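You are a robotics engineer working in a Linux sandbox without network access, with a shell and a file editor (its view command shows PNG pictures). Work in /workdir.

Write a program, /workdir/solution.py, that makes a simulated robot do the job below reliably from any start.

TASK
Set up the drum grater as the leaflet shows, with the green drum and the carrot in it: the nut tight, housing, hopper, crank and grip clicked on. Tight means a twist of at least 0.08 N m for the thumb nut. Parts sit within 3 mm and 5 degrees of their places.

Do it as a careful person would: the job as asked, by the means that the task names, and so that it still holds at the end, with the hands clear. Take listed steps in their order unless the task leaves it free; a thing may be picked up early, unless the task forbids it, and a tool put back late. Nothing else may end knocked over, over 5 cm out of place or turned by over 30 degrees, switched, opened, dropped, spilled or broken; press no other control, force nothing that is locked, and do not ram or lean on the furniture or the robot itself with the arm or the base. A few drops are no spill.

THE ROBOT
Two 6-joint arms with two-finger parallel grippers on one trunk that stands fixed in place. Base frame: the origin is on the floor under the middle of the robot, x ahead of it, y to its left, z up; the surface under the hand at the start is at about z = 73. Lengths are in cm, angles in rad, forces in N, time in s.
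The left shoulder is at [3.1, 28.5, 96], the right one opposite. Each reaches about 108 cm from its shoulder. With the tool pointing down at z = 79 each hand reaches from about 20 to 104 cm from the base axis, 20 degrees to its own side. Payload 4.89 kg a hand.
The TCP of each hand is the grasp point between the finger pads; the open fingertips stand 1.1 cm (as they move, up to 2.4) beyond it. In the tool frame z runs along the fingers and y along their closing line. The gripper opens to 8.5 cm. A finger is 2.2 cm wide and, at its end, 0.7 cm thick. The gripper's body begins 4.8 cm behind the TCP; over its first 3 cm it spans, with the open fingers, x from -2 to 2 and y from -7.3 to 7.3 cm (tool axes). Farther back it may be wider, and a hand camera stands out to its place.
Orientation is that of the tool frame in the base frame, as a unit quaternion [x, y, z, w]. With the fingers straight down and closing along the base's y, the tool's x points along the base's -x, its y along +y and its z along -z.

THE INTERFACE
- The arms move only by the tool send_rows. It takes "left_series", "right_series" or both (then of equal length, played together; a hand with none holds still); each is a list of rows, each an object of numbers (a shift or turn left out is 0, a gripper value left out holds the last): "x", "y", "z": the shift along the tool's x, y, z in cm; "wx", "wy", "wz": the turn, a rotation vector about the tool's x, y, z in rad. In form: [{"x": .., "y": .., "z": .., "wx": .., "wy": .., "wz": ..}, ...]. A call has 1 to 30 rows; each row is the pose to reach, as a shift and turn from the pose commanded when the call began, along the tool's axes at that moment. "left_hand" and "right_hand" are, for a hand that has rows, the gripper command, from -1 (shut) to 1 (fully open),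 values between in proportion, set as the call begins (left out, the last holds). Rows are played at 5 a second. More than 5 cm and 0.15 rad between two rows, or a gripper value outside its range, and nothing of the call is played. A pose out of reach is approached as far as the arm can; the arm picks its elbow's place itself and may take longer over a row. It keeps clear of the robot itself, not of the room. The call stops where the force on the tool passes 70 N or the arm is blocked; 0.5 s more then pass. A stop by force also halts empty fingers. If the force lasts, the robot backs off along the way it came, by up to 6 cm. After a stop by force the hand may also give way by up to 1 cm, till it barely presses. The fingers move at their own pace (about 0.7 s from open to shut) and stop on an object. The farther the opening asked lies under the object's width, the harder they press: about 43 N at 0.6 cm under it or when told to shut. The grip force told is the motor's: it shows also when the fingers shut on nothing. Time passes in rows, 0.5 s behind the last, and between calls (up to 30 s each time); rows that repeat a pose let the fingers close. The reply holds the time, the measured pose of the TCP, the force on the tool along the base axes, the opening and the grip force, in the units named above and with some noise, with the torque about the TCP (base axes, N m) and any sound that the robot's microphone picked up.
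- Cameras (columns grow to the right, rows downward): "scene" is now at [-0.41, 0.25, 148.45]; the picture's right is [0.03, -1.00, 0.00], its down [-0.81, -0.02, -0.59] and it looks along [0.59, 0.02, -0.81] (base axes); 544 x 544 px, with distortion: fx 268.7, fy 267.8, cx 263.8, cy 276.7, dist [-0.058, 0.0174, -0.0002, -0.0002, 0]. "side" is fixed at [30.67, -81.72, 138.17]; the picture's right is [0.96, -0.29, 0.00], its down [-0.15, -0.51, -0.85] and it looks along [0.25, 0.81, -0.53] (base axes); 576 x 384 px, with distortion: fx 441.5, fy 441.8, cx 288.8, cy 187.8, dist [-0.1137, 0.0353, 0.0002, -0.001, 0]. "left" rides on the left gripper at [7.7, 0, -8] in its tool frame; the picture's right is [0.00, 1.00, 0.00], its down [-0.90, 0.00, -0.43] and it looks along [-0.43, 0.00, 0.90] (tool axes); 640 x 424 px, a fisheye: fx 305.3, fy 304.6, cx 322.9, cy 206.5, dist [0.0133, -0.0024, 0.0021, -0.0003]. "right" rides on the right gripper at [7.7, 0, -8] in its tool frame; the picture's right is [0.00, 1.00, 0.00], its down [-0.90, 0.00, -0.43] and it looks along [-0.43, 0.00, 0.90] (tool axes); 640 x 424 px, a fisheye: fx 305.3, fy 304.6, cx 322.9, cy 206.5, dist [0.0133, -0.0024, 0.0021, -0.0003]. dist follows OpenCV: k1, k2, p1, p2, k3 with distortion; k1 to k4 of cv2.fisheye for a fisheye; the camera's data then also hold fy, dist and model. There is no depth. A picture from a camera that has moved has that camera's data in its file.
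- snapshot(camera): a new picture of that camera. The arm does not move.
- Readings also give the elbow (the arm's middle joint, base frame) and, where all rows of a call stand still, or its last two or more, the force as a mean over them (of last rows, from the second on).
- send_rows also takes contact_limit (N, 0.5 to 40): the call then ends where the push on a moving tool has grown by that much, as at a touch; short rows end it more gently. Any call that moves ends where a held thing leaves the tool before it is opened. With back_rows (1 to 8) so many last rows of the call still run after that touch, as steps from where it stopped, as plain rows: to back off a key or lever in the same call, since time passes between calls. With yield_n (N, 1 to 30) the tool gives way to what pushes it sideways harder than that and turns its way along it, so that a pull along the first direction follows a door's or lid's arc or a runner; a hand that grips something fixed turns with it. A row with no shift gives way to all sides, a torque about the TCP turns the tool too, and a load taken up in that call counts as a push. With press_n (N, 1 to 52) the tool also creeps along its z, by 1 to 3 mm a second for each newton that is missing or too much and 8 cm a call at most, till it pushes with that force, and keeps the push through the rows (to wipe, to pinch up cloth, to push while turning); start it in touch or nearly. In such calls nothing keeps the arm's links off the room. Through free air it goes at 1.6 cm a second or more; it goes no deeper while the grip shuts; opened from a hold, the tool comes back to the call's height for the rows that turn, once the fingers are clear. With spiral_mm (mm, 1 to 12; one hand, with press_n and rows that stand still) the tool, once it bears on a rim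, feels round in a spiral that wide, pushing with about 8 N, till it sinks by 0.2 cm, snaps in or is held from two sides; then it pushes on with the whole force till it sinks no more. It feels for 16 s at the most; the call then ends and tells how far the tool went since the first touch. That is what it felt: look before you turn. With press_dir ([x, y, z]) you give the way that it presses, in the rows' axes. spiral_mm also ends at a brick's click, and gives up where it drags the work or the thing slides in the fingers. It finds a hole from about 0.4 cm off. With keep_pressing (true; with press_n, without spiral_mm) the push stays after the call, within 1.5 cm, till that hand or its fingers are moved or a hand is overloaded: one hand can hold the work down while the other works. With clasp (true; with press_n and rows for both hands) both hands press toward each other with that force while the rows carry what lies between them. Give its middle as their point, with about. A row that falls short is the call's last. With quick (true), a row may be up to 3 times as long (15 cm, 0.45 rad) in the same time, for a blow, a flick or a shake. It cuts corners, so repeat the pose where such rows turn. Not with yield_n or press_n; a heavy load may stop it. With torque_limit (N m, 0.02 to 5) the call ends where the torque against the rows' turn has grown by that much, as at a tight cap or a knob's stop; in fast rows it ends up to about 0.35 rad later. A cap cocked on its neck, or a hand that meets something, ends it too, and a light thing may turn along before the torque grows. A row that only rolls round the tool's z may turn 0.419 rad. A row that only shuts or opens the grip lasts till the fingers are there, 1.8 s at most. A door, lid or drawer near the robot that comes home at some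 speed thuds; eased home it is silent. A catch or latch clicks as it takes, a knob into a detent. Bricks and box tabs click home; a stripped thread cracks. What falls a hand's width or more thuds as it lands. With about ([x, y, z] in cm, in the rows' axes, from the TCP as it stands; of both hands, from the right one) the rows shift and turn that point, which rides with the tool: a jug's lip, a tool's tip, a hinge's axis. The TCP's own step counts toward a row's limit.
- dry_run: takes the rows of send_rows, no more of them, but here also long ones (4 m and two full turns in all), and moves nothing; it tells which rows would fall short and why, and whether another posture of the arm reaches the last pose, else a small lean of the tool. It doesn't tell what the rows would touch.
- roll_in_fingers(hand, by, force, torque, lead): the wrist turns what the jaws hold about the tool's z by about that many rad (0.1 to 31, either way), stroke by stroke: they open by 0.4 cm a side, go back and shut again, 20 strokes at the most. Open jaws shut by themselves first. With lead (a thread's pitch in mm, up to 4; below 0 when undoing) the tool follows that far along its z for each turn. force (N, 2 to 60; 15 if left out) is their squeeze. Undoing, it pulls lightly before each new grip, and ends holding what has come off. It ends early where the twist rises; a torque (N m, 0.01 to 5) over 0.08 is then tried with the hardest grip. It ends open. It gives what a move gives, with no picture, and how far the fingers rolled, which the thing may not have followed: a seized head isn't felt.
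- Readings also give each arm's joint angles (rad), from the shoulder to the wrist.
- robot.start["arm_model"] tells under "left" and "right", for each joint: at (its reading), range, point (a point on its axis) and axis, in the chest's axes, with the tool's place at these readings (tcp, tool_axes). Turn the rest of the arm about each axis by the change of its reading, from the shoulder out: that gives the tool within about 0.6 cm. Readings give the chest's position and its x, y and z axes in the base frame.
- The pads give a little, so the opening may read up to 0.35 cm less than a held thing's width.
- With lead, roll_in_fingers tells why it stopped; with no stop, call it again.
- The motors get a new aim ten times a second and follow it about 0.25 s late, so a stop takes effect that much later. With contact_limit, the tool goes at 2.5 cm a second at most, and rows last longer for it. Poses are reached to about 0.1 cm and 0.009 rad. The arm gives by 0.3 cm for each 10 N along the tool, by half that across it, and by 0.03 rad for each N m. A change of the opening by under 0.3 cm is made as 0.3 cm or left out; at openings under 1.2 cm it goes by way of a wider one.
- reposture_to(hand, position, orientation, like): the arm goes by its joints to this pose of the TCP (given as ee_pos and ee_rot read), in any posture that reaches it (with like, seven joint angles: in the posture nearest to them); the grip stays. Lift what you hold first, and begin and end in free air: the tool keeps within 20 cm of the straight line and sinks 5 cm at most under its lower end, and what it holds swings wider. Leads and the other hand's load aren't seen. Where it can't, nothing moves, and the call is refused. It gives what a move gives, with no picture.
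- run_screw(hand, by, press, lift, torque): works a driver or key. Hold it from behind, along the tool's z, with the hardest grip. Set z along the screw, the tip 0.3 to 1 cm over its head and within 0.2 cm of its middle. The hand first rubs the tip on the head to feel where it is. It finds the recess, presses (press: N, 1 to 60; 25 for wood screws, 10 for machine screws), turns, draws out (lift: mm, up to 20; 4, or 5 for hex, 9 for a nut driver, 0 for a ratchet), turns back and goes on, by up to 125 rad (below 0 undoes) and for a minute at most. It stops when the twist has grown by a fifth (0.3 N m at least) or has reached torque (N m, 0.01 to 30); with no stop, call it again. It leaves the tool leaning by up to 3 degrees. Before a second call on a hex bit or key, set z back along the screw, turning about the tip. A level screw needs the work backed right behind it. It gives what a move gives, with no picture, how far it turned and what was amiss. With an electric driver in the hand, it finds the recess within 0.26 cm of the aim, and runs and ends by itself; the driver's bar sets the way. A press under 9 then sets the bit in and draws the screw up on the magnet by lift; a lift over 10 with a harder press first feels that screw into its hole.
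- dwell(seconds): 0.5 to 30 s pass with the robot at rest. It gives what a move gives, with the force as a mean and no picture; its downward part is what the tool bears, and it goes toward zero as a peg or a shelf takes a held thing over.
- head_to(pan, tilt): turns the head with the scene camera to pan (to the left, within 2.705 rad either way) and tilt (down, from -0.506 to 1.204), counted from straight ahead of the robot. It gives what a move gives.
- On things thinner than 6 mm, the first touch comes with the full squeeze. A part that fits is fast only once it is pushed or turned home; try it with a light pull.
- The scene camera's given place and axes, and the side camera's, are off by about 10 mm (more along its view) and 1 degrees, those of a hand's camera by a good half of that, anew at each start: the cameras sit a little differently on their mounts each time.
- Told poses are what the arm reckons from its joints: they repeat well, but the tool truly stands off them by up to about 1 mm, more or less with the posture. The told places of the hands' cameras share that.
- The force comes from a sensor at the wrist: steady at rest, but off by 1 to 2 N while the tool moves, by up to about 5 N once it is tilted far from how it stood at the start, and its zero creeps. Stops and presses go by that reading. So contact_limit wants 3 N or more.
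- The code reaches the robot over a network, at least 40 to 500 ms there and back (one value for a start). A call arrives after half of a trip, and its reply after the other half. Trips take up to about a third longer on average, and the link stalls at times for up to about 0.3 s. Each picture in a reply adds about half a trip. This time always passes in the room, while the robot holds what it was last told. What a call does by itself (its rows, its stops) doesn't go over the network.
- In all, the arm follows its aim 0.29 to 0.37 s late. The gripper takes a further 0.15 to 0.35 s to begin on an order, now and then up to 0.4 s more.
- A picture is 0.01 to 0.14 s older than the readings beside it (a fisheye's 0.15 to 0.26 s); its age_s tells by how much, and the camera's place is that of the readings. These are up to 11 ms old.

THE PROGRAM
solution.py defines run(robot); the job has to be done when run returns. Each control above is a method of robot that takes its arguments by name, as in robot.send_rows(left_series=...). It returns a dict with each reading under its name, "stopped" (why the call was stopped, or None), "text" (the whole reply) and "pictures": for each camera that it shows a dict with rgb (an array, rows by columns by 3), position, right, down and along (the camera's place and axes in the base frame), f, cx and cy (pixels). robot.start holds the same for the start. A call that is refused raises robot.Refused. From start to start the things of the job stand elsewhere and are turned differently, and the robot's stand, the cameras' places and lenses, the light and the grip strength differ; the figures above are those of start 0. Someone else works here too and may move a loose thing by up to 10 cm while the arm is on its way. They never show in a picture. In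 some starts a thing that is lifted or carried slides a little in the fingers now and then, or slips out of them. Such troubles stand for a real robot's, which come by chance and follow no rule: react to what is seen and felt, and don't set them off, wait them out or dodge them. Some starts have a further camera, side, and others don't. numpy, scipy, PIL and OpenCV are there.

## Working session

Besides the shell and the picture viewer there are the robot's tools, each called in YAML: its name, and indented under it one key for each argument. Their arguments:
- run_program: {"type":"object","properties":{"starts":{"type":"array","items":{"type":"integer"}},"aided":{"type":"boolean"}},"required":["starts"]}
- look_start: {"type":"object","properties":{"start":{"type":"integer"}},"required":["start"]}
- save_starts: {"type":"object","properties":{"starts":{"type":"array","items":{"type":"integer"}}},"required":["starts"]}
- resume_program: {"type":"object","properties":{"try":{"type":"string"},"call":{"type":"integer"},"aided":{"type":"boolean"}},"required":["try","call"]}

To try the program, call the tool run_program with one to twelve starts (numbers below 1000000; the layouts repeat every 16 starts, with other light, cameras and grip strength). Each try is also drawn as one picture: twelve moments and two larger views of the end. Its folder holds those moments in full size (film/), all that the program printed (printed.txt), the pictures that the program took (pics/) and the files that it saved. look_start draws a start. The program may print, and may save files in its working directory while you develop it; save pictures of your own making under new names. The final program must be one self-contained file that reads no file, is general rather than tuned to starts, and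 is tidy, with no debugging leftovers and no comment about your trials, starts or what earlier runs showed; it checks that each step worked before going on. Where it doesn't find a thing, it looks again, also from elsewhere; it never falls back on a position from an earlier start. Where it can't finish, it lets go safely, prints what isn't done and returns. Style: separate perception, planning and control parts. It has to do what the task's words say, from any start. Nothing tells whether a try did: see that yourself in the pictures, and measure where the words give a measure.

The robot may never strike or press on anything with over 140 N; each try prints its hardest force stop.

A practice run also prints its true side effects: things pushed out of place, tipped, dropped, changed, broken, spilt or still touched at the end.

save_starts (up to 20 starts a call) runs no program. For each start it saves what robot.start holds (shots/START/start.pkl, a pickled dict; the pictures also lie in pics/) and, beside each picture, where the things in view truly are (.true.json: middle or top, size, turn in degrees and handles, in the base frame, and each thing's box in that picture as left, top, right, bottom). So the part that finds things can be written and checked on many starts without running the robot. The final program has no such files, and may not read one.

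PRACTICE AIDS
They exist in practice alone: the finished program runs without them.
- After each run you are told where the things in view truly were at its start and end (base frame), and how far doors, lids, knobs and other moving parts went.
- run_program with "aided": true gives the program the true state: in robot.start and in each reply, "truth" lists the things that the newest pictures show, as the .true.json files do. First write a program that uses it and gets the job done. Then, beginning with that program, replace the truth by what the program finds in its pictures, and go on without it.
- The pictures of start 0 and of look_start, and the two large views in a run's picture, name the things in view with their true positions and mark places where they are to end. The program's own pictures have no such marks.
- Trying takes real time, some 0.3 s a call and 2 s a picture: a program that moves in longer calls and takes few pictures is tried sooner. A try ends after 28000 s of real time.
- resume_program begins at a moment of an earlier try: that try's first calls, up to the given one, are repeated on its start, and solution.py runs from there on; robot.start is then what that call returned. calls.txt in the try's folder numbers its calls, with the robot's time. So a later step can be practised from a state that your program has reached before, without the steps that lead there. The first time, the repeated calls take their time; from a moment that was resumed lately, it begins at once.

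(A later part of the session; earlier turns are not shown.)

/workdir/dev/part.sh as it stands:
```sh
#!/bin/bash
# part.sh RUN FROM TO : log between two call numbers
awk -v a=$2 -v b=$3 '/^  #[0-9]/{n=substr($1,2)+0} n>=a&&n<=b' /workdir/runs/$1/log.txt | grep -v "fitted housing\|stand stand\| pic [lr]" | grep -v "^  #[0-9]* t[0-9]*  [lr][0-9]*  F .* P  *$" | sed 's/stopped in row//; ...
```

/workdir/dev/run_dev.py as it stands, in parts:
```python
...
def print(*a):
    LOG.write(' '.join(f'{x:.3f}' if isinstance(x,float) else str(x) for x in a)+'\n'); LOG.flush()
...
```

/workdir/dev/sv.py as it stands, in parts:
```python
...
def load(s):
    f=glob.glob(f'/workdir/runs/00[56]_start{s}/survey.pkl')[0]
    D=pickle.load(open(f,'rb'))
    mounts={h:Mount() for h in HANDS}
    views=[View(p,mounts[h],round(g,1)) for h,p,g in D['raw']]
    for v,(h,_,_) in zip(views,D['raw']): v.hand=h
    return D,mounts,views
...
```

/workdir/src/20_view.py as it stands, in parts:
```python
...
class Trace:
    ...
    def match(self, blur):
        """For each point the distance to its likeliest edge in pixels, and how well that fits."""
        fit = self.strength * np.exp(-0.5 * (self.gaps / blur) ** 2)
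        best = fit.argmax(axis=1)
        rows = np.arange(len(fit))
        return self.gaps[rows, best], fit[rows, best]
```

```bash
cd /workdir; export OPENBLAS_NUM_THREADS=1; cat > /tmp/bias.py <<'E'
import pickle,re,sys,numpy as np
np.set_printoptions(precision=2,suppress=True,linewidth=200)
for run in sys.argv[1:]:
    raw=pickle.load(open(f'runs/{run}/raw.pkl','rb'))['raw']
    W=pickle.load(open(f'runs/{run}/ck_bowl.pkl','rb'))['world']; S=W['board'][:3,:3]
    L={}
    for l in open(f'runs/{run}/log.txt'):
        m=re.match(r'  #(\d+) t(\d+)  ([lr])\d+ .*?F \[([^\]]*)\] M \[([^\]]*)\]',l)
        if m and 'contact' not in l and 'press' not in l: L[int(m[1])]=(int(m[2]),m[3],S@np.array(m[4].split(),float),S@np.array(m[5].split(),float))
    for h in ('left','right'):
        D=[]
        for n,c,p,g in raw:
            if c==h and n-1 in L and L[n-1][1]==h[0] and n>8:
                R=np.column_stack([p['right'],p['down'],p['along']]); D.append((L[n-1][0],R,L[n-1][2],L[n-1][3]))
        t=np.array([d[0] for d in D]); F=np.array([d[2] for d in D])
        A=np.concatenate([np.hstack([d[1],np.eye(3)]) for d in D]); x=np.linalg.lstsq(A,F.ravel(),rcond=None)[0]; r=(A@x-F.ravel()).reshape(-1,3)
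        print(run,h,len(D),'a,b',x,'F rms',F.std(0),'max',np.abs(F).max(0),'res',r.std(0),np.abs(r).max(0))
E
python3 /tmp/bias.py 022_start85 022_start29 021_start24 021_start69 020_start23 020_start32
```

```text
022_start85 left 46 a,b [ 0.12 -0.05 -0.72  0.41 -0.05 -1.09] F rms [0.37 0.35 0.88] max [0.99 0.92 4.3 ] res [0.42 0.4  0.76] [1.02 0.89 3.21]
022_start85 right 107 a,b [ 0.36  1.58 -2.71  1.28 -0.46 -3.17] F rms [1.22 1.64 0.43] max [4.18 5.02 1.4 ] res [1.3  0.73 0.5 ] [3.71 1.8  1.71]
022_start29 left 24 a,b [ 0.5   0.37 -0.52 -0.19 -0.38 -0.19] F rms [0.72 0.64 0.78] max [2.1 1.8 1.8] res [0.55 0.59 0.81] [1.32 1.27 2.2 ]
022_start29 right 69 a,b [ 0.26  0.22 -0.55  0.28  0.02 -0.67] F rms [0.44 0.61 0.38] max [1.1 2.1 1.4] res [0.42 0.49 0.42] [1.09 1.53 1.33]
021_start24 left 22 a,b [-0.08  0.45 -0.18 -0.21 -0.4  -0.4 ] F rms [0.6  0.62 0.72] max [1.4 1.5 2. ] res [0.49 0.61 0.75] [0.93 0.99 2.07]
021_start24 right 72 a,b [ 0.23 -0.51  0.24  0.2  -0.07  1.11] F rms [0.43 0.59 1.1 ] max [1.49 2.   4.  ] res [0.48 0.72 0.92] [1.5  2.36 2.52]
021_start69 left 44 a,b [-0.24  0.27  0.95 -0.56  0.45  0.67] F rms [0.5  0.47 0.7 ] max [1.2  0.92 1.6 ] res [0.47 0.34 0.55] [1.16 0.8  1.16]
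021_start69 right 86 a,b [ 0.   -0.17  0.42  0.35 -0.25  0.55] F rms [0.52 0.29 0.44] max [1.48 0.71 0.9 ] res [0.45 0.35 0.45] [1.06 0.83 1.07]
020_start23 left 26 a,b [-0.15 -0.29  0.31  0.51  0.23  0.42] F rms [0.48 0.62 0.71] max [1.7 1.4 1.9] res [0.47 0.61 0.7 ] [1.24 1.48 1.9 ]
020_start23 right 96 a,b [ 0.16  0.4  -1.22  0.55  0.7  -1.35] F rms [0.6  0.78 0.67] max [1.8 1.9 2.2] res [0.6  0.64 0.53] [1.53 1.85 1.4 ]
020_start32 left 26 a,b [ 0.13  0.3  -0.61 -0.12 -0.65 -1.26] F rms [0.39 0.64 0.89] max [1.1 1.5 3. ] res [0.41 0.64 0.85] [1.12 1.36 2.33]
020_start32 right 70 a,b [-0.27  0.18 -1.06  0.16  0.6  -1.84] F rms [0.55 0.49 1.39] max [1.2 2.3 4.9] res [0.51 0.69 1.21] [1.21 2.73 3.22]
```

```bash
cd /workdir; dev/part.sh 022_start85 690 722 170; dev/part.sh 022_start29 275 332 170
```

```text
 #690 t1470 r3 quick=True F [ 3.9 0.3 -1.5] M [0.23 0.11 0.58] gap 4.480 P [ 7.92 -0.58 12.57] LF [-0.6 0.6 1.6] [-0.05 -0.22 -0.04] 
 #691 t1472 r3 right_hand=-1.0 F [ 3.8 -0.1 -2. ] M [0.24 0.16 0.61] gap 2.750 P [ 7.91 -0.6 12.52] LF [-0.6 -0.1 0.7] [-0.02 -0.2 -0.04] 
 #692 t1475 r7 torque_limit=0.2 F [-0. 1.9 -3.4] M [ 0.01 0.02 -0.01] gap 2.750 P [ 7.8 0.54 14.05] LF [-1. -1. 1.8] [-0.04 -0.3 -0.15] 
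 #693 t1476 r1 right_hand=0.04 F [ 0.4 0.2 -0.8] M [0.01 0.02 0.03] gap 4.450 P [ 7.8 0.54 14.14] LF [-0.4 0. 1.6] [-0.07 -0.19 -0.08] 
 #694 t1478 r3 quick=True F [ 3.5 -0.3 -1.3] M [0.23 0.11 0.57] gap 4.450 P [ 7.91 -0.6 12.68] LF [-0.3 0.2 1.9] [-0.08 -0.13 -0.07] 
 #695 t1480 r3 right_hand=-1.0 F [ 4.8 -0.7 -1.6] M [0.22 0.17 0.66] gap 2.750 P [ 7.9 -0.63 12.58] LF [-2.1 0.6 0.9] [ 0.03 -0.24 0.01] 
 #696 t1482 r7 torque_limit=0.2 F [ 0.6 1.6 -1.7] M [0.1 0.1 0.11] gap 2.750 P [ 7.77 0.52 14.11] LF [-0.9 -0.3 2.2] [-0.06 -0.34 -0.23] 
 #697 t1484 r1 right_hand=0.04 F [ 0.7 0.1 -1. ] M [0.03 0.08 0.07] gap 4.450 P [ 7.75 0.51 14.23] LF [-0.3 0. 1.7] [-0.09 -0.19 -0.09] 
 #698 t1485 r3 quick=True F [ 3.9 0.2 -1.3] M [0.2 0.12 0.59] gap 4.450 P [ 7.85 -0.55 12.55] LF [-0.7 -0.5 2.3] [ 0.02 -0.2 -0.06] 
 #699 t1487 r3 right_hand=-1.0 F [ 4.2 0.2 -1.8] M [0.27 0.2 0.64] gap 2.810 P [ 7.84 -0.57 12.52] LF [-0.5 -0.3 1.7] [ 0. -0.18 -0.04] 
 #700 t1489 r7 torque_limit=0.2 F [-0.2 3.2 -1.9] M [ 0.1 0.1 -0.04] gap 2.810 P [ 7.72 0.47 14.07] LF [ 0. -1.9 1.1] [-0.09 -0.18 -0.28] 
 #701 t1491 r1 right_hand=0.04 F [ 0.5 0.3 -0.6] M [-0.01 0.04 0.05] gap 4.480 P [ 7.75 0.44 14.14] LF [-0.5 -0.8 1. ] [ 0.05 -0.18 -0.1 ] 
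 #702 t1492 r3 quick=True F [ 4.2 0.4 -1.8] M [0.28 0.12 0.63] gap 4.480 P [ 7.83 -0.59 12.63] LF [-0.8 0.2 0.8] [ 0.04 -0.16 -0.05] 
 #703 t1494 r3 right_hand=-1.0 F [ 3.9 0.1 -1.7] M [0.21 0.15 0.65] gap 2.720 P [ 7.81 -0.6 12.58] LF [-1.5 -0.1 0.6] [ 0.03 -0.19 -0.01] 
 #704 t1496 r7 torque_limit=0.2 F [ 0.7 2.8 -2.6] M [0.14 0.01 0.02] gap 2.720 P [ 7.74 0.52 14.07] LF [ 0. -1.4 1.7] [-0.01 -0.2 -0.23] 
 #705 t1498 r1 right_hand=0.04 F [ 0.5 -0.3 -1.2] M [0.09 0.02 0.06] gap 4.390 P [ 7.74 0.49 14.17] LF [ 0.3 -0.1 1.5] [-0.07 -0.14 -0.08] 
 #706 t1499 r3 quick=True F [ 3.6 0.2 -1.3] M [0.22 0.11 0.57] gap 4.390 P [ 7.82 -0.57 12.62] LF [-1. 1. 2.1] [-0.07 -0.15 -0.02] 
 #707 t1502 r3 right_hand=-1.0 F [ 4.1 0.1 -1.6] M [0.21 0.14 0.6 ] gap 2.810 P [ 7.81 -0.6 12.56] LF [-0.7 0.2 0.4] [-0.05 -0.18 0. ] 
 #708 t1504 r7 torque_limit=0.2 F [ 0.9 2.8 -1.6] M [0.13 0. 0.04] gap 2.810 P [ 7.7 0.49 14.07] LF [ 0.4 -0.3 2.2] [-0.15 -0.21 -0.21] 
 #709 t1505 r1 right_hand=0.04 F [ 0.4 0. -1.1] M [0.05 0.02 0.05] gap 4.480 P [ 7.69 0.47 14.19] LF [ 0.2 -0.5 1.5] [-0.02 -0.15 -0.07] 
 #710 t1507 r3 quick=True F [ 3.6 0. -1. ] M [0.18 0.12 0.57] gap 4.480 P [ 7.79 -0.59 12.53] LF [-0.2 0.6 2.3] [-0.01 -0.11 -0.04] 
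 #711 t1509 r3 right_hand=-1.0 F [ 3.2 -0.6 -1.3] M [0.15 0.14 0.56] gap 2.750 P [ 7.77 -0.59 12.52] LF [-0.4 -0.1 0.8] [-0. -0.16 -0.01] 
 #712 t1510 r7 torque_limit=0.2 F [ 1.4 -1.7 2.2] M [0.18 0.29 0.51] gap 2.750 P [ 7.77 -0.48 12.94] LF [ 1. 0.4 -0.3] [0.19 0. 0.12] 3 (right): the torque grew by the am
 SCREWED True short -0.129
 #715 t1515 r2 right_hand=0.04 F [ 3.4 -0. -1.3] M [0.19 0.16 0.52] gap 4.390 P [ 7.72 -0.53 13.05] LF [-1.3 0.3 1. ] [-0.01 -0.06 -0.04] 
 fitted drum im127 q 0.00 moved [0. 0. 0.] [0. 0. 0.] at [-5. 0.45 12.29]
 seated nut im128 q 0.79 moved [ 0.35 0.13 -0.01] [-0. 0.3 -1.6] at [ 6.87 1.63 12.21]
 SEATED nut True [0.13 0.09 0.56]
 #721 t1526 l2 left_hand=0.76 F [ 0.3 0.1 -0.8] M [-0.01 0.02 -0.04] gap 7.560 P [-5.1 0.41 12.97] 
 #275 t567 l9 cl=8 F [-0.3 0.1 0.8] M [-0. -0.06 0.02] gap 7.300 P [-5.77 0.12 12.86] 
 #276 t571 l10 yield_n=2 left_hand=-1.0 F [-0.4 -0.8 1.2] M [ 0.04 -0.04 0.03] gap 5.620 P [-5.78 0.05 12.86] 
 #277 t572 l4 press_n=4 F [-3.6 -1.2 1.1] M [ 0.03 -0.09 0.08] gap 5.620 P [-5.77 0.05 12.86] LF [-3.6 -1.2 1.1] [ 0.03 -0.09 0.08] 
 held nut im72 q 0.69 moved [ 0.05 0.05 -0.04] [ 0. -0. -0.] at [12.3 0.13 12.18]
 fitted drum im73 q 0.25 moved [ 0. 0.01 -0.03] [-0.8 0.2 -0.2] at [-5.65 0.05 12.2 ]
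 held nut im74 q 0.55 moved [-0. 0. 0.02] [0. 0.1 0.1] at [ 9.11 -0.11 12.2 ]
 fitted drum im75 q 0.00 moved [0. 0. 0.] [0. 0. 0.] at [-5.65 0.05 12.21]
 #284 t584 r8 cl=5 F [4.6 0.2 1.5] M [-0.02 0.3 0.1 ] gap 2.770 P [ 9.65 0.06 12.22] LF [-4. -0.9 1.2] [0.07 0.24 0.09] 
 advanced nut short 0.713
 #286 t592 r29 press_n=5 F [ 5.8 2.8 -0.4] M [ 0.01 0.2 -0.07] gap 2.740 P [ 9.55 -0.08 12.23] LF [-4.4 -1.4 1.4] [ 0. -0.02 0. ] 
 #287 t594 r4 press_n=1 F [ 1.6 3.7 -0. ] M [-0.02 0.21 -0.09] gap 2.740 P [ 9.57 -0.09 12.23] LF [-3.9 -1.8 1.5] [ 0.02 -0.08 -0.02] 
 #288 t595 r10 cl=4 F [1.1 2.2 0.3] M [-0.01 0.24 -0.03] gap 2.740 P [ 9.58 -0.05 12.23] LF [-1. -1. 1.1] [0.06 0.06 0.09] 4 (right): TOUCH 
 #289 t597 r4 press_n=1 F [ 0.8 3.2 -0.1] M [-0.03 0.26 -0.12] gap 2.740 P [ 9.57 -0.1 12.23] LF [-1.6 -1.9 2. ] [ 0.06 -0.08 0.05] 
 #290 t598 r1 right_hand=0.04 F [0.9 1. 0.1] M [-0.03 0.24 0.19] gap 4.410 P [ 9.57 -0.09 12.23] LF [-0.5 -0.3 1.9] [0.07 0.01 0.01] 
 #291 t602 r14 quick=True F [ 1.5 0.9 -0.2] M [-0.03 0.28 0.16] gap 4.410 P [ 9.56 -0.08 12.24] LF [-0.4 -0.8 1.1] [0.11 0.04 0.04] 
 #292 t604 r3 right_hand=-1.0 F [ 1.7 1.8 -0. ] M [-0.02 0.22 0.19] gap 2.770 P [ 9.57 -0.07 12.23] LF [-0.6 -1.3 1.1] [ 0.11 0.04 -0.02] 
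 #293 t607 r15 quick=True torque_limit=0.3 F [ 0.9 2.6 -0.2] M [-0.01 0.31 -0.15] gap 2.770 P [ 9.52 -0.06 12.23] LF [-0.2 -2.1 0.7] [ 0.08 -0.04 0.17] 
 #294 t609 r1 right_hand=0.04 F [ 0.8 1.3 -0.1] M [-0.03 0.26 0.24] gap 4.450 P [ 9.49 -0.17 12.22] LF [-0.8 -0.1 0.5] [ 0.05 -0.02 0.05] 
 #295 t613 r15 quick=True F [0.8 1.1 0.1] M [-0.03 0.22 0.21] gap 4.450 P [ 9.5 -0.02 12.22] LF [-0.5 -0.2 0.6] [ 0.03 -0.01 0.02] 
 #296 t614 r3 right_hand=-1.0 F [1.4 0.7 0.2] M [-0.03 0.23 0.17] gap 2.770 P [ 9.51 -0.03 12.23] LF [-0.9 0.5 0.6] [-0.03 -0.03 0.05] 
 #297 t618 r15 quick=True torque_limit=0.3 F [1.8 1.2 3.5] M [-0.03 0.33 -0.05] gap 2.770 P [ 9.42 -0.08 12.21] LF [-0.2 -1.7 0.8] [0.01 0.02 0.16] 
 #298 t620 r1 right_hand=0.04 F [1.2 0.9 0.4] M [-0.03 0.18 0.19] gap 4.450 P [ 9.42 -0.07 12.14] LF [-1.6 0. 0.4] [ 0.04 -0.15 0.04] 
 #299 t624 r15 quick=True F [0.8 1. 0.2] M [-0.04 0.21 0.19] gap 4.450 P [ 9.4 -0.08 12.3 ] LF [-1.1 -0.6 0.5] [ 0.06 -0.1 0.01] 
 #300 t625 r3 right_hand=-1.0 F [1.5 1. 0.5] M [-0.05 0.14 0.12] gap 2.770 P [ 9.4 -0.07 12.23] LF [-0.7 -1.1 0.3] [ 0.05 -0.03 -0.02] 
 #301 t629 r15 quick=True torque_limit=0.3 F [1.1 1. 1.4] M [-0.01 0.34 0.04] gap 2.770 P [ 9.28 -0.07 12.26] LF [-1. 0. 0.7] [-0.05 -0.06 0.08] 
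 #302 t630 r1 right_hand=0.04 F [1.2 0.8 0.3] M [-0.03 0.19 0.15] gap 4.480 P [ 9.29 -0.07 12.26] LF [-0.7 0.2 0.4] [-0.02 -0.06 0.04] 
 #303 t634 r15 quick=True F [1. 0.7 0.2] M [-0.03 0.2 0.13] gap 4.480 P [ 9.26 -0.08 12.24] LF [0. 0.2 0.7] [0.01 0.04 0.04] 
 #304 t636 r3 right_hand=-1.0 F [1.3 1.2 0.2] M [-0.02 0.19 0.11] gap 2.810 P [ 9.26 -0.07 12.23] LF [-0.1 -0.7 0.7] [-0. 0.07 -0.02] 
 #305 t643 r30 torque_limit=0.2 F [1.1 0.7 5.9] M [0.02 0.33 0.09] gap 2.810 P [ 9.19 -0.05 12.17] LF [1.2 1.1 1. ] [-0.04 0.21 0.08] 
 #306 t646 r10 torque_limit=0.2 F [0.1 4.6 4.7] M [-0.03 0.4 -0.16] gap 2.770 P [ 9.17 -0.08 12.19] LF [ 0.1 -0.2 0.8] [-0.12 0.04 0.08] 
 #307 t647 r1 right_hand=0.04 F [ 1.4 0.8 -0. ] M [-0.05 0.24 0.14] gap 4.480 P [ 9.17 -0.08 12.19] LF [-0.3 0.2 0.9] [-0.06 0. 0.01] 
 #308 t651 r14 quick=True F [ 1. 0.8 -0. ] M [-0.04 0.2 0.17] gap 4.480 P [ 9.14 -0.08 12.15] LF [-0.4 0.4 0.8] [-0.09 0.01 0.05] 
 #309 t653 r3 right_hand=-1.0 F [1. 1.4 0.4] M [-0.03 0.17 0.19] gap 2.810 P [ 9.14 -0.08 12.15] LF [-0.5 0.6 0.9] [-0.14 -0.01 0. ] 
 #310 t660 r30 torque_limit=0.2 F [0.4 3.4 6.2] M [-0.03 0.17 0.08] gap 2.810 P [ 9.09 -0. 12.19] LF [-0.1 0.6 0.7] [-0.05 0.1 0.04] 
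 #311 t663 r11 torque_limit=0.2 F [1.1 4.4 1.7] M [ 0.01 0.35 -0.06] gap 2.810 P [ 9.03 -0.07 12.13] LF [-0.8 -1.1 0.6] [-0.09 -0.11 -0.01] 
 #312 t664 r1 right_hand=0.04 F [1.1 1. 0.5] M [-0.03 0.19 0.21] gap 4.480 P [ 8.98 -0.16 12.1 ] LF [0. 0.5 0.7] [-0.05 0.09 0.04] 
 #313 t668 r15 quick=True F [1.2 1.1 0.5] M [-0.02 0.14 0.21] gap 4.480 P [ 8.98 -0.03 12.27] LF [0.1 0. 1.1] [0.05 0.03 0.07] 
 #314 t670 r3 right_hand=-1.0 F [1.1 1. 0.3] M [-0.02 0.19 0.15] gap 2.810 P [ 8.98 -0.02 12.27] LF [-0.5 -0.2 0.6] [-0.02 -0.02 0.02] 
 #315 t676 r30 torque_limit=0.2 F [0.8 0.8 3.8] M [-0.01 0.23 0.14] gap 2.810 P [ 8.89 -0.08 12.19] LF [-0.3 0.5 0.9] [-0.02 0.12 0.1 ] 
 #316 t679 r11 torque_limit=0.2 F [0.4 2.3 6.2] M [0.13 0.47 0.07] gap 2.810 P [ 8.87 -0.04 12.24] LF [-0.5 1. 0.7] [-0.19 0.07 0.14] 
 #317 t681 r1 right_hand=0.04 F [ 1.4 1.2 -0. ] M [-0.01 0.22 0.24] gap 4.480 P [ 8.89 -0.05 12.26] LF [-0.5 0.1 0.5] [ 0. -0.01 0.04] 
 #318 t685 r14 quick=True F [0.9 0.4 0.5] M [-0.03 0.18 0.13] gap 4.480 P [ 8.86 -0.05 12.08] LF [-1.3 0.5 0.5] [-0.09 -0.1 0.03] 
 #319 t686 r3 right_hand=-1.0 F [1.1 1. 0.4] M [-0.03 0.2 0.2 ] gap 2.810 P [ 8.86 -0.06 12.09] LF [-0.6 0.3 0.4] [-0.03 -0.04 0.03] 
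 #320 t688 r30 torque_limit=0.2 F [1.2 2. 2. ] M [-0.19 0.24 0.14] gap 2.770 P [ 8.87 -0.03 12.24] LF [-0.1 0.1 0.5] [ 0.08 0.04 -0.03] 3 (right): the torque grew by the 
 SCREWED True short -0.077
 #331 t704 r2 right_hand=0.04 F [1. 1. 0.3] M [-0.04 0.19 0.2 ] gap 4.410 P [ 8.85 -0.15 12.27] LF [-0.3 -0.1 1.3] [ 0.1 -0.01 0.05] 
```

```bash
cd /workdir; export OPENBLAS_NUM_THREADS=1; grep "#71[2-5] \|#32[0-9] \|#33[01] " runs/022_start85/log.txt | tail -4 | sed 's/  */ /g'| cut -c1-150;  grep "#32[0-9] \|#33[01] " runs/022_start29/log.txt | sed 's/  */ /g'| cut -c1-150; cat > /tmp/bias.py <<'E'
import pickle,re,sys,numpy as np
np.set_printoptions(precision=2,suppress=True,linewidth=200)
for run in sys.argv[1:]:
    raw=pickle.load(open(f'runs/{run}/raw.pkl','rb'))['raw']
    W=pickle.load(open(f'runs/{run}/ck_bowl.pkl','rb'))['world']; S=W['board'][:3,:3]
    L={}
    for l in open(f'runs/{run}/log.txt'):
        m=re.match(r'  #(\d+) t(\d+)  ([lr])\d+ .*?F \[([^\]]*)\] M \[([^\]]*)\]',l)
        if m and 'contact' not in l and 'press' not in l: L[int(m[1])]=(int(m[2]),m[3],S@np.array(m[4].split(),float),S@np.array(m[5].split(),float))
    for h in ('left','right'):
        D=[]
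        for n,c,p,g in raw:
            if c==h and n-1 in L and L[n-1][1]==h[0] and n>8:
                R=np.column_stack([p['right'],p['down'],p['along']]); D.append((L[n-1][0],R,R.T@L[n-1][2],R.T@L[n-1][3]))
        F=np.array([np.r_[d[2],d[3]] for d in D])
        A=np.array([np.r_[d[1][2],1,d[0]/1000] for d in D]); x=np.linalg.lstsq(A,F,rcond=None)[0]; r=A@x-F
        print(run,h,len(D),'rms',F.std(0),'res',r.std(0),np.abs(r).max(0))
        if '85' in run: print(x)
E
python3 /tmp/bias.py 022_start85 022_start29 021_start24 021_start69 020_start23 020_start32
```

```text
 #712 t1510 r7 torque_limit=0.2 F [ 1.4 -1.7 2.2] M [0.18 0.29 0.51] gap 2.750 P [ 7.77 -0.48 12.94] LF [ 1. 0.4 -0.3] [0.19 0. 0.12] LP [-5.07 0.41 1
 #713 t1511 r3 F [ 1.4 -2.3 3.8] M [0.42 0.44 0.6 ] gap 2.720 P 
 #714 t1513 r4 F [ 1.4 -2.3 3.5] M [0.44 0.41 0.57] gap 2.720 P 
 #715 t1515 r2 right_hand=0.04 F [ 3.4 -0. -1.3] M [0.19 0.16 0.52] gap 4.390 P [ 7.72 -0.53 13.05] LF [-1.3 0.3 1. ] [-0.01 -0.06 -0.04] LP [-5.1 0.4
 #320 t688 r30 torque_limit=0.2 F [1.2 2. 2. ] M [-0.19 0.24 0.14] gap 2.770 P [ 8.87 -0.03 12.24] LF [-0.1 0.1 0.5] [ 0.08 0.04 -0.03] LP [-5.76 0.03
 #321 t689 r3 F [1.2 2.4 2.9] M [0.13 0.31 0.11] gap 2.770 P 
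 #322 t691 r4 F [1.2 2.6 3.1] M [0.1 0.32 0.13] gap 2.770 P 
 #323 t692 r3 F [0.9 4.2 0.5] M [0.11 0.21 0.07] gap 2.770 P 
 #324 t694 r4 F [0.8 4.2 1.1] M [0.08 0.19 0.08] gap 2.770 P 
 #325 t695 r3 F [1. 1. 0.1] M [0.14 0.18 0.12] gap 2.770 P 
 #326 t696 r4 F [1.3 0.8 0.1] M [0.14 0.16 0.14] gap 2.770 P 
 #327 t698 r3 F [ 1.8 1.4 -0.5] M [0.13 0.04 0.2 ] gap 2.740 P 
 #328 t700 r4 F [1.3 1. 0.2] M [0.11 0.04 0.13] gap 2.740 P 
 #329 t701 r3 F [ 0.9 2. -0.4] M [0.29 0.14 0.02] gap 2.770 P 
 #330 t702 r4 F [ 0.9 2.1 -1. ] M [0.27 0.18 0.03] gap 2.740 P 
 #331 t704 r2 right_hand=0.04 F [1. 1. 0.3] M [-0.04 0.19 0.2 ] gap 4.410 P [ 8.85 -0.15 12.27] LF [-0.3 -0.1 1.3] [ 0.1 -0.01 0.05] LP [-5.77 0.04 12
022_start85 left 46 rms [0.33 0.93 0.37 0.07 0.05 0.03] res [0.31 0.42 0.33 0.06 0.04 0.02] [0.7  0.89 0.75 0.12 0.1  0.06]
[[ -2.33 -10.31  -0.57  -0.96   0.14   0.07]
 [  0.6    5.18  -1.02   0.18  -0.02   0.  ]
 [ -0.17  -7.96   1.38  -0.22  -0.06  -0.04]
 [ -0.27  -9.36   1.81  -0.28  -0.05  -0.03]
 [  0.07  -0.12   0.13  -0.01  -0.02  -0.  ]]
022_start85 right 107 rms [1.15 2.04 1.04 0.29 0.16 0.07] res [0.94 0.75 0.64 0.11 0.13 0.06] [2.82 3.42 1.77 0.41 0.44 0.2 ]
[[-1.48  3.    0.42  0.48  0.2   0.1 ]
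 [-1.23 -3.56  0.76 -0.43  0.19  0.08]
 [-1.17  1.88 -5.3  -0.09  0.2   0.07]
 [-0.82  3.01 -4.74  0.1   0.13  0.05]
 [ 0.22 -0.07  0.11  0.01 -0.01 -0.02]]
022_start29 left 24 rms [0.63 0.76 0.69 0.1  0.09 0.04] res [0.53 0.62 0.55 0.06 0.07 0.03] [1.15 1.79 1.69 0.19 0.14 0.08]
022_start29 right 69 rms [0.4  0.46 0.6  0.09 0.06 0.03] res [0.37 0.36 0.4  0.05 0.05 0.03] [0.87 0.9  0.93 0.15 0.11 0.08]
021_start24 left 22 rms [0.5  0.68 0.78 0.11 0.07 0.03] res [0.33 0.56 0.37 0.08 0.05 0.02] [0.74 1.18 1.02 0.16 0.11 0.04]
021_start24 right 72 rms [0.83 0.81 0.75 0.15 0.11 0.07] res [0.41 0.56 0.42 0.07 0.06 0.03] [1.71 1.35 1.76 0.19 0.25 0.17]
021_start69 left 44 rms [0.59 0.6  0.42 0.09 0.08 0.04] res [0.27 0.38 0.34 0.04 0.03 0.02] [0.6  1.01 0.94 0.11 0.07 0.05]
021_start69 right 86 rms [0.52 0.52 0.32 0.06 0.07 0.03] res [0.47 0.47 0.3  0.05 0.07 0.03] [1.18 1.06 0.73 0.12 0.17 0.09]
020_start23 left 26 rms [0.66 0.75 0.5  0.08 0.09 0.05] res [0.45 0.66 0.48 0.06 0.06 0.03] [1.08 1.91 1.18 0.13 0.13 0.07]
020_start23 right 96 rms [0.78 0.71 0.73 0.12 0.1  0.05] res [0.74 0.52 0.64 0.09 0.09 0.05] [2.71 1.47 2.05 0.33 0.34 0.18]
020_start32 left 26 rms [0.65 0.85 0.69 0.09 0.09 0.04] res [0.45 0.57 0.52 0.06 0.06 0.03] [1.09 1.19 0.98 0.17 0.15 0.08]
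020_start32 right 70 rms [0.9  1.03 0.98 0.13 0.11 0.05] res [0.44 0.61 0.84 0.08 0.05 0.03] [1.02 1.7  2.64 0.31 0.11 0.07]
```

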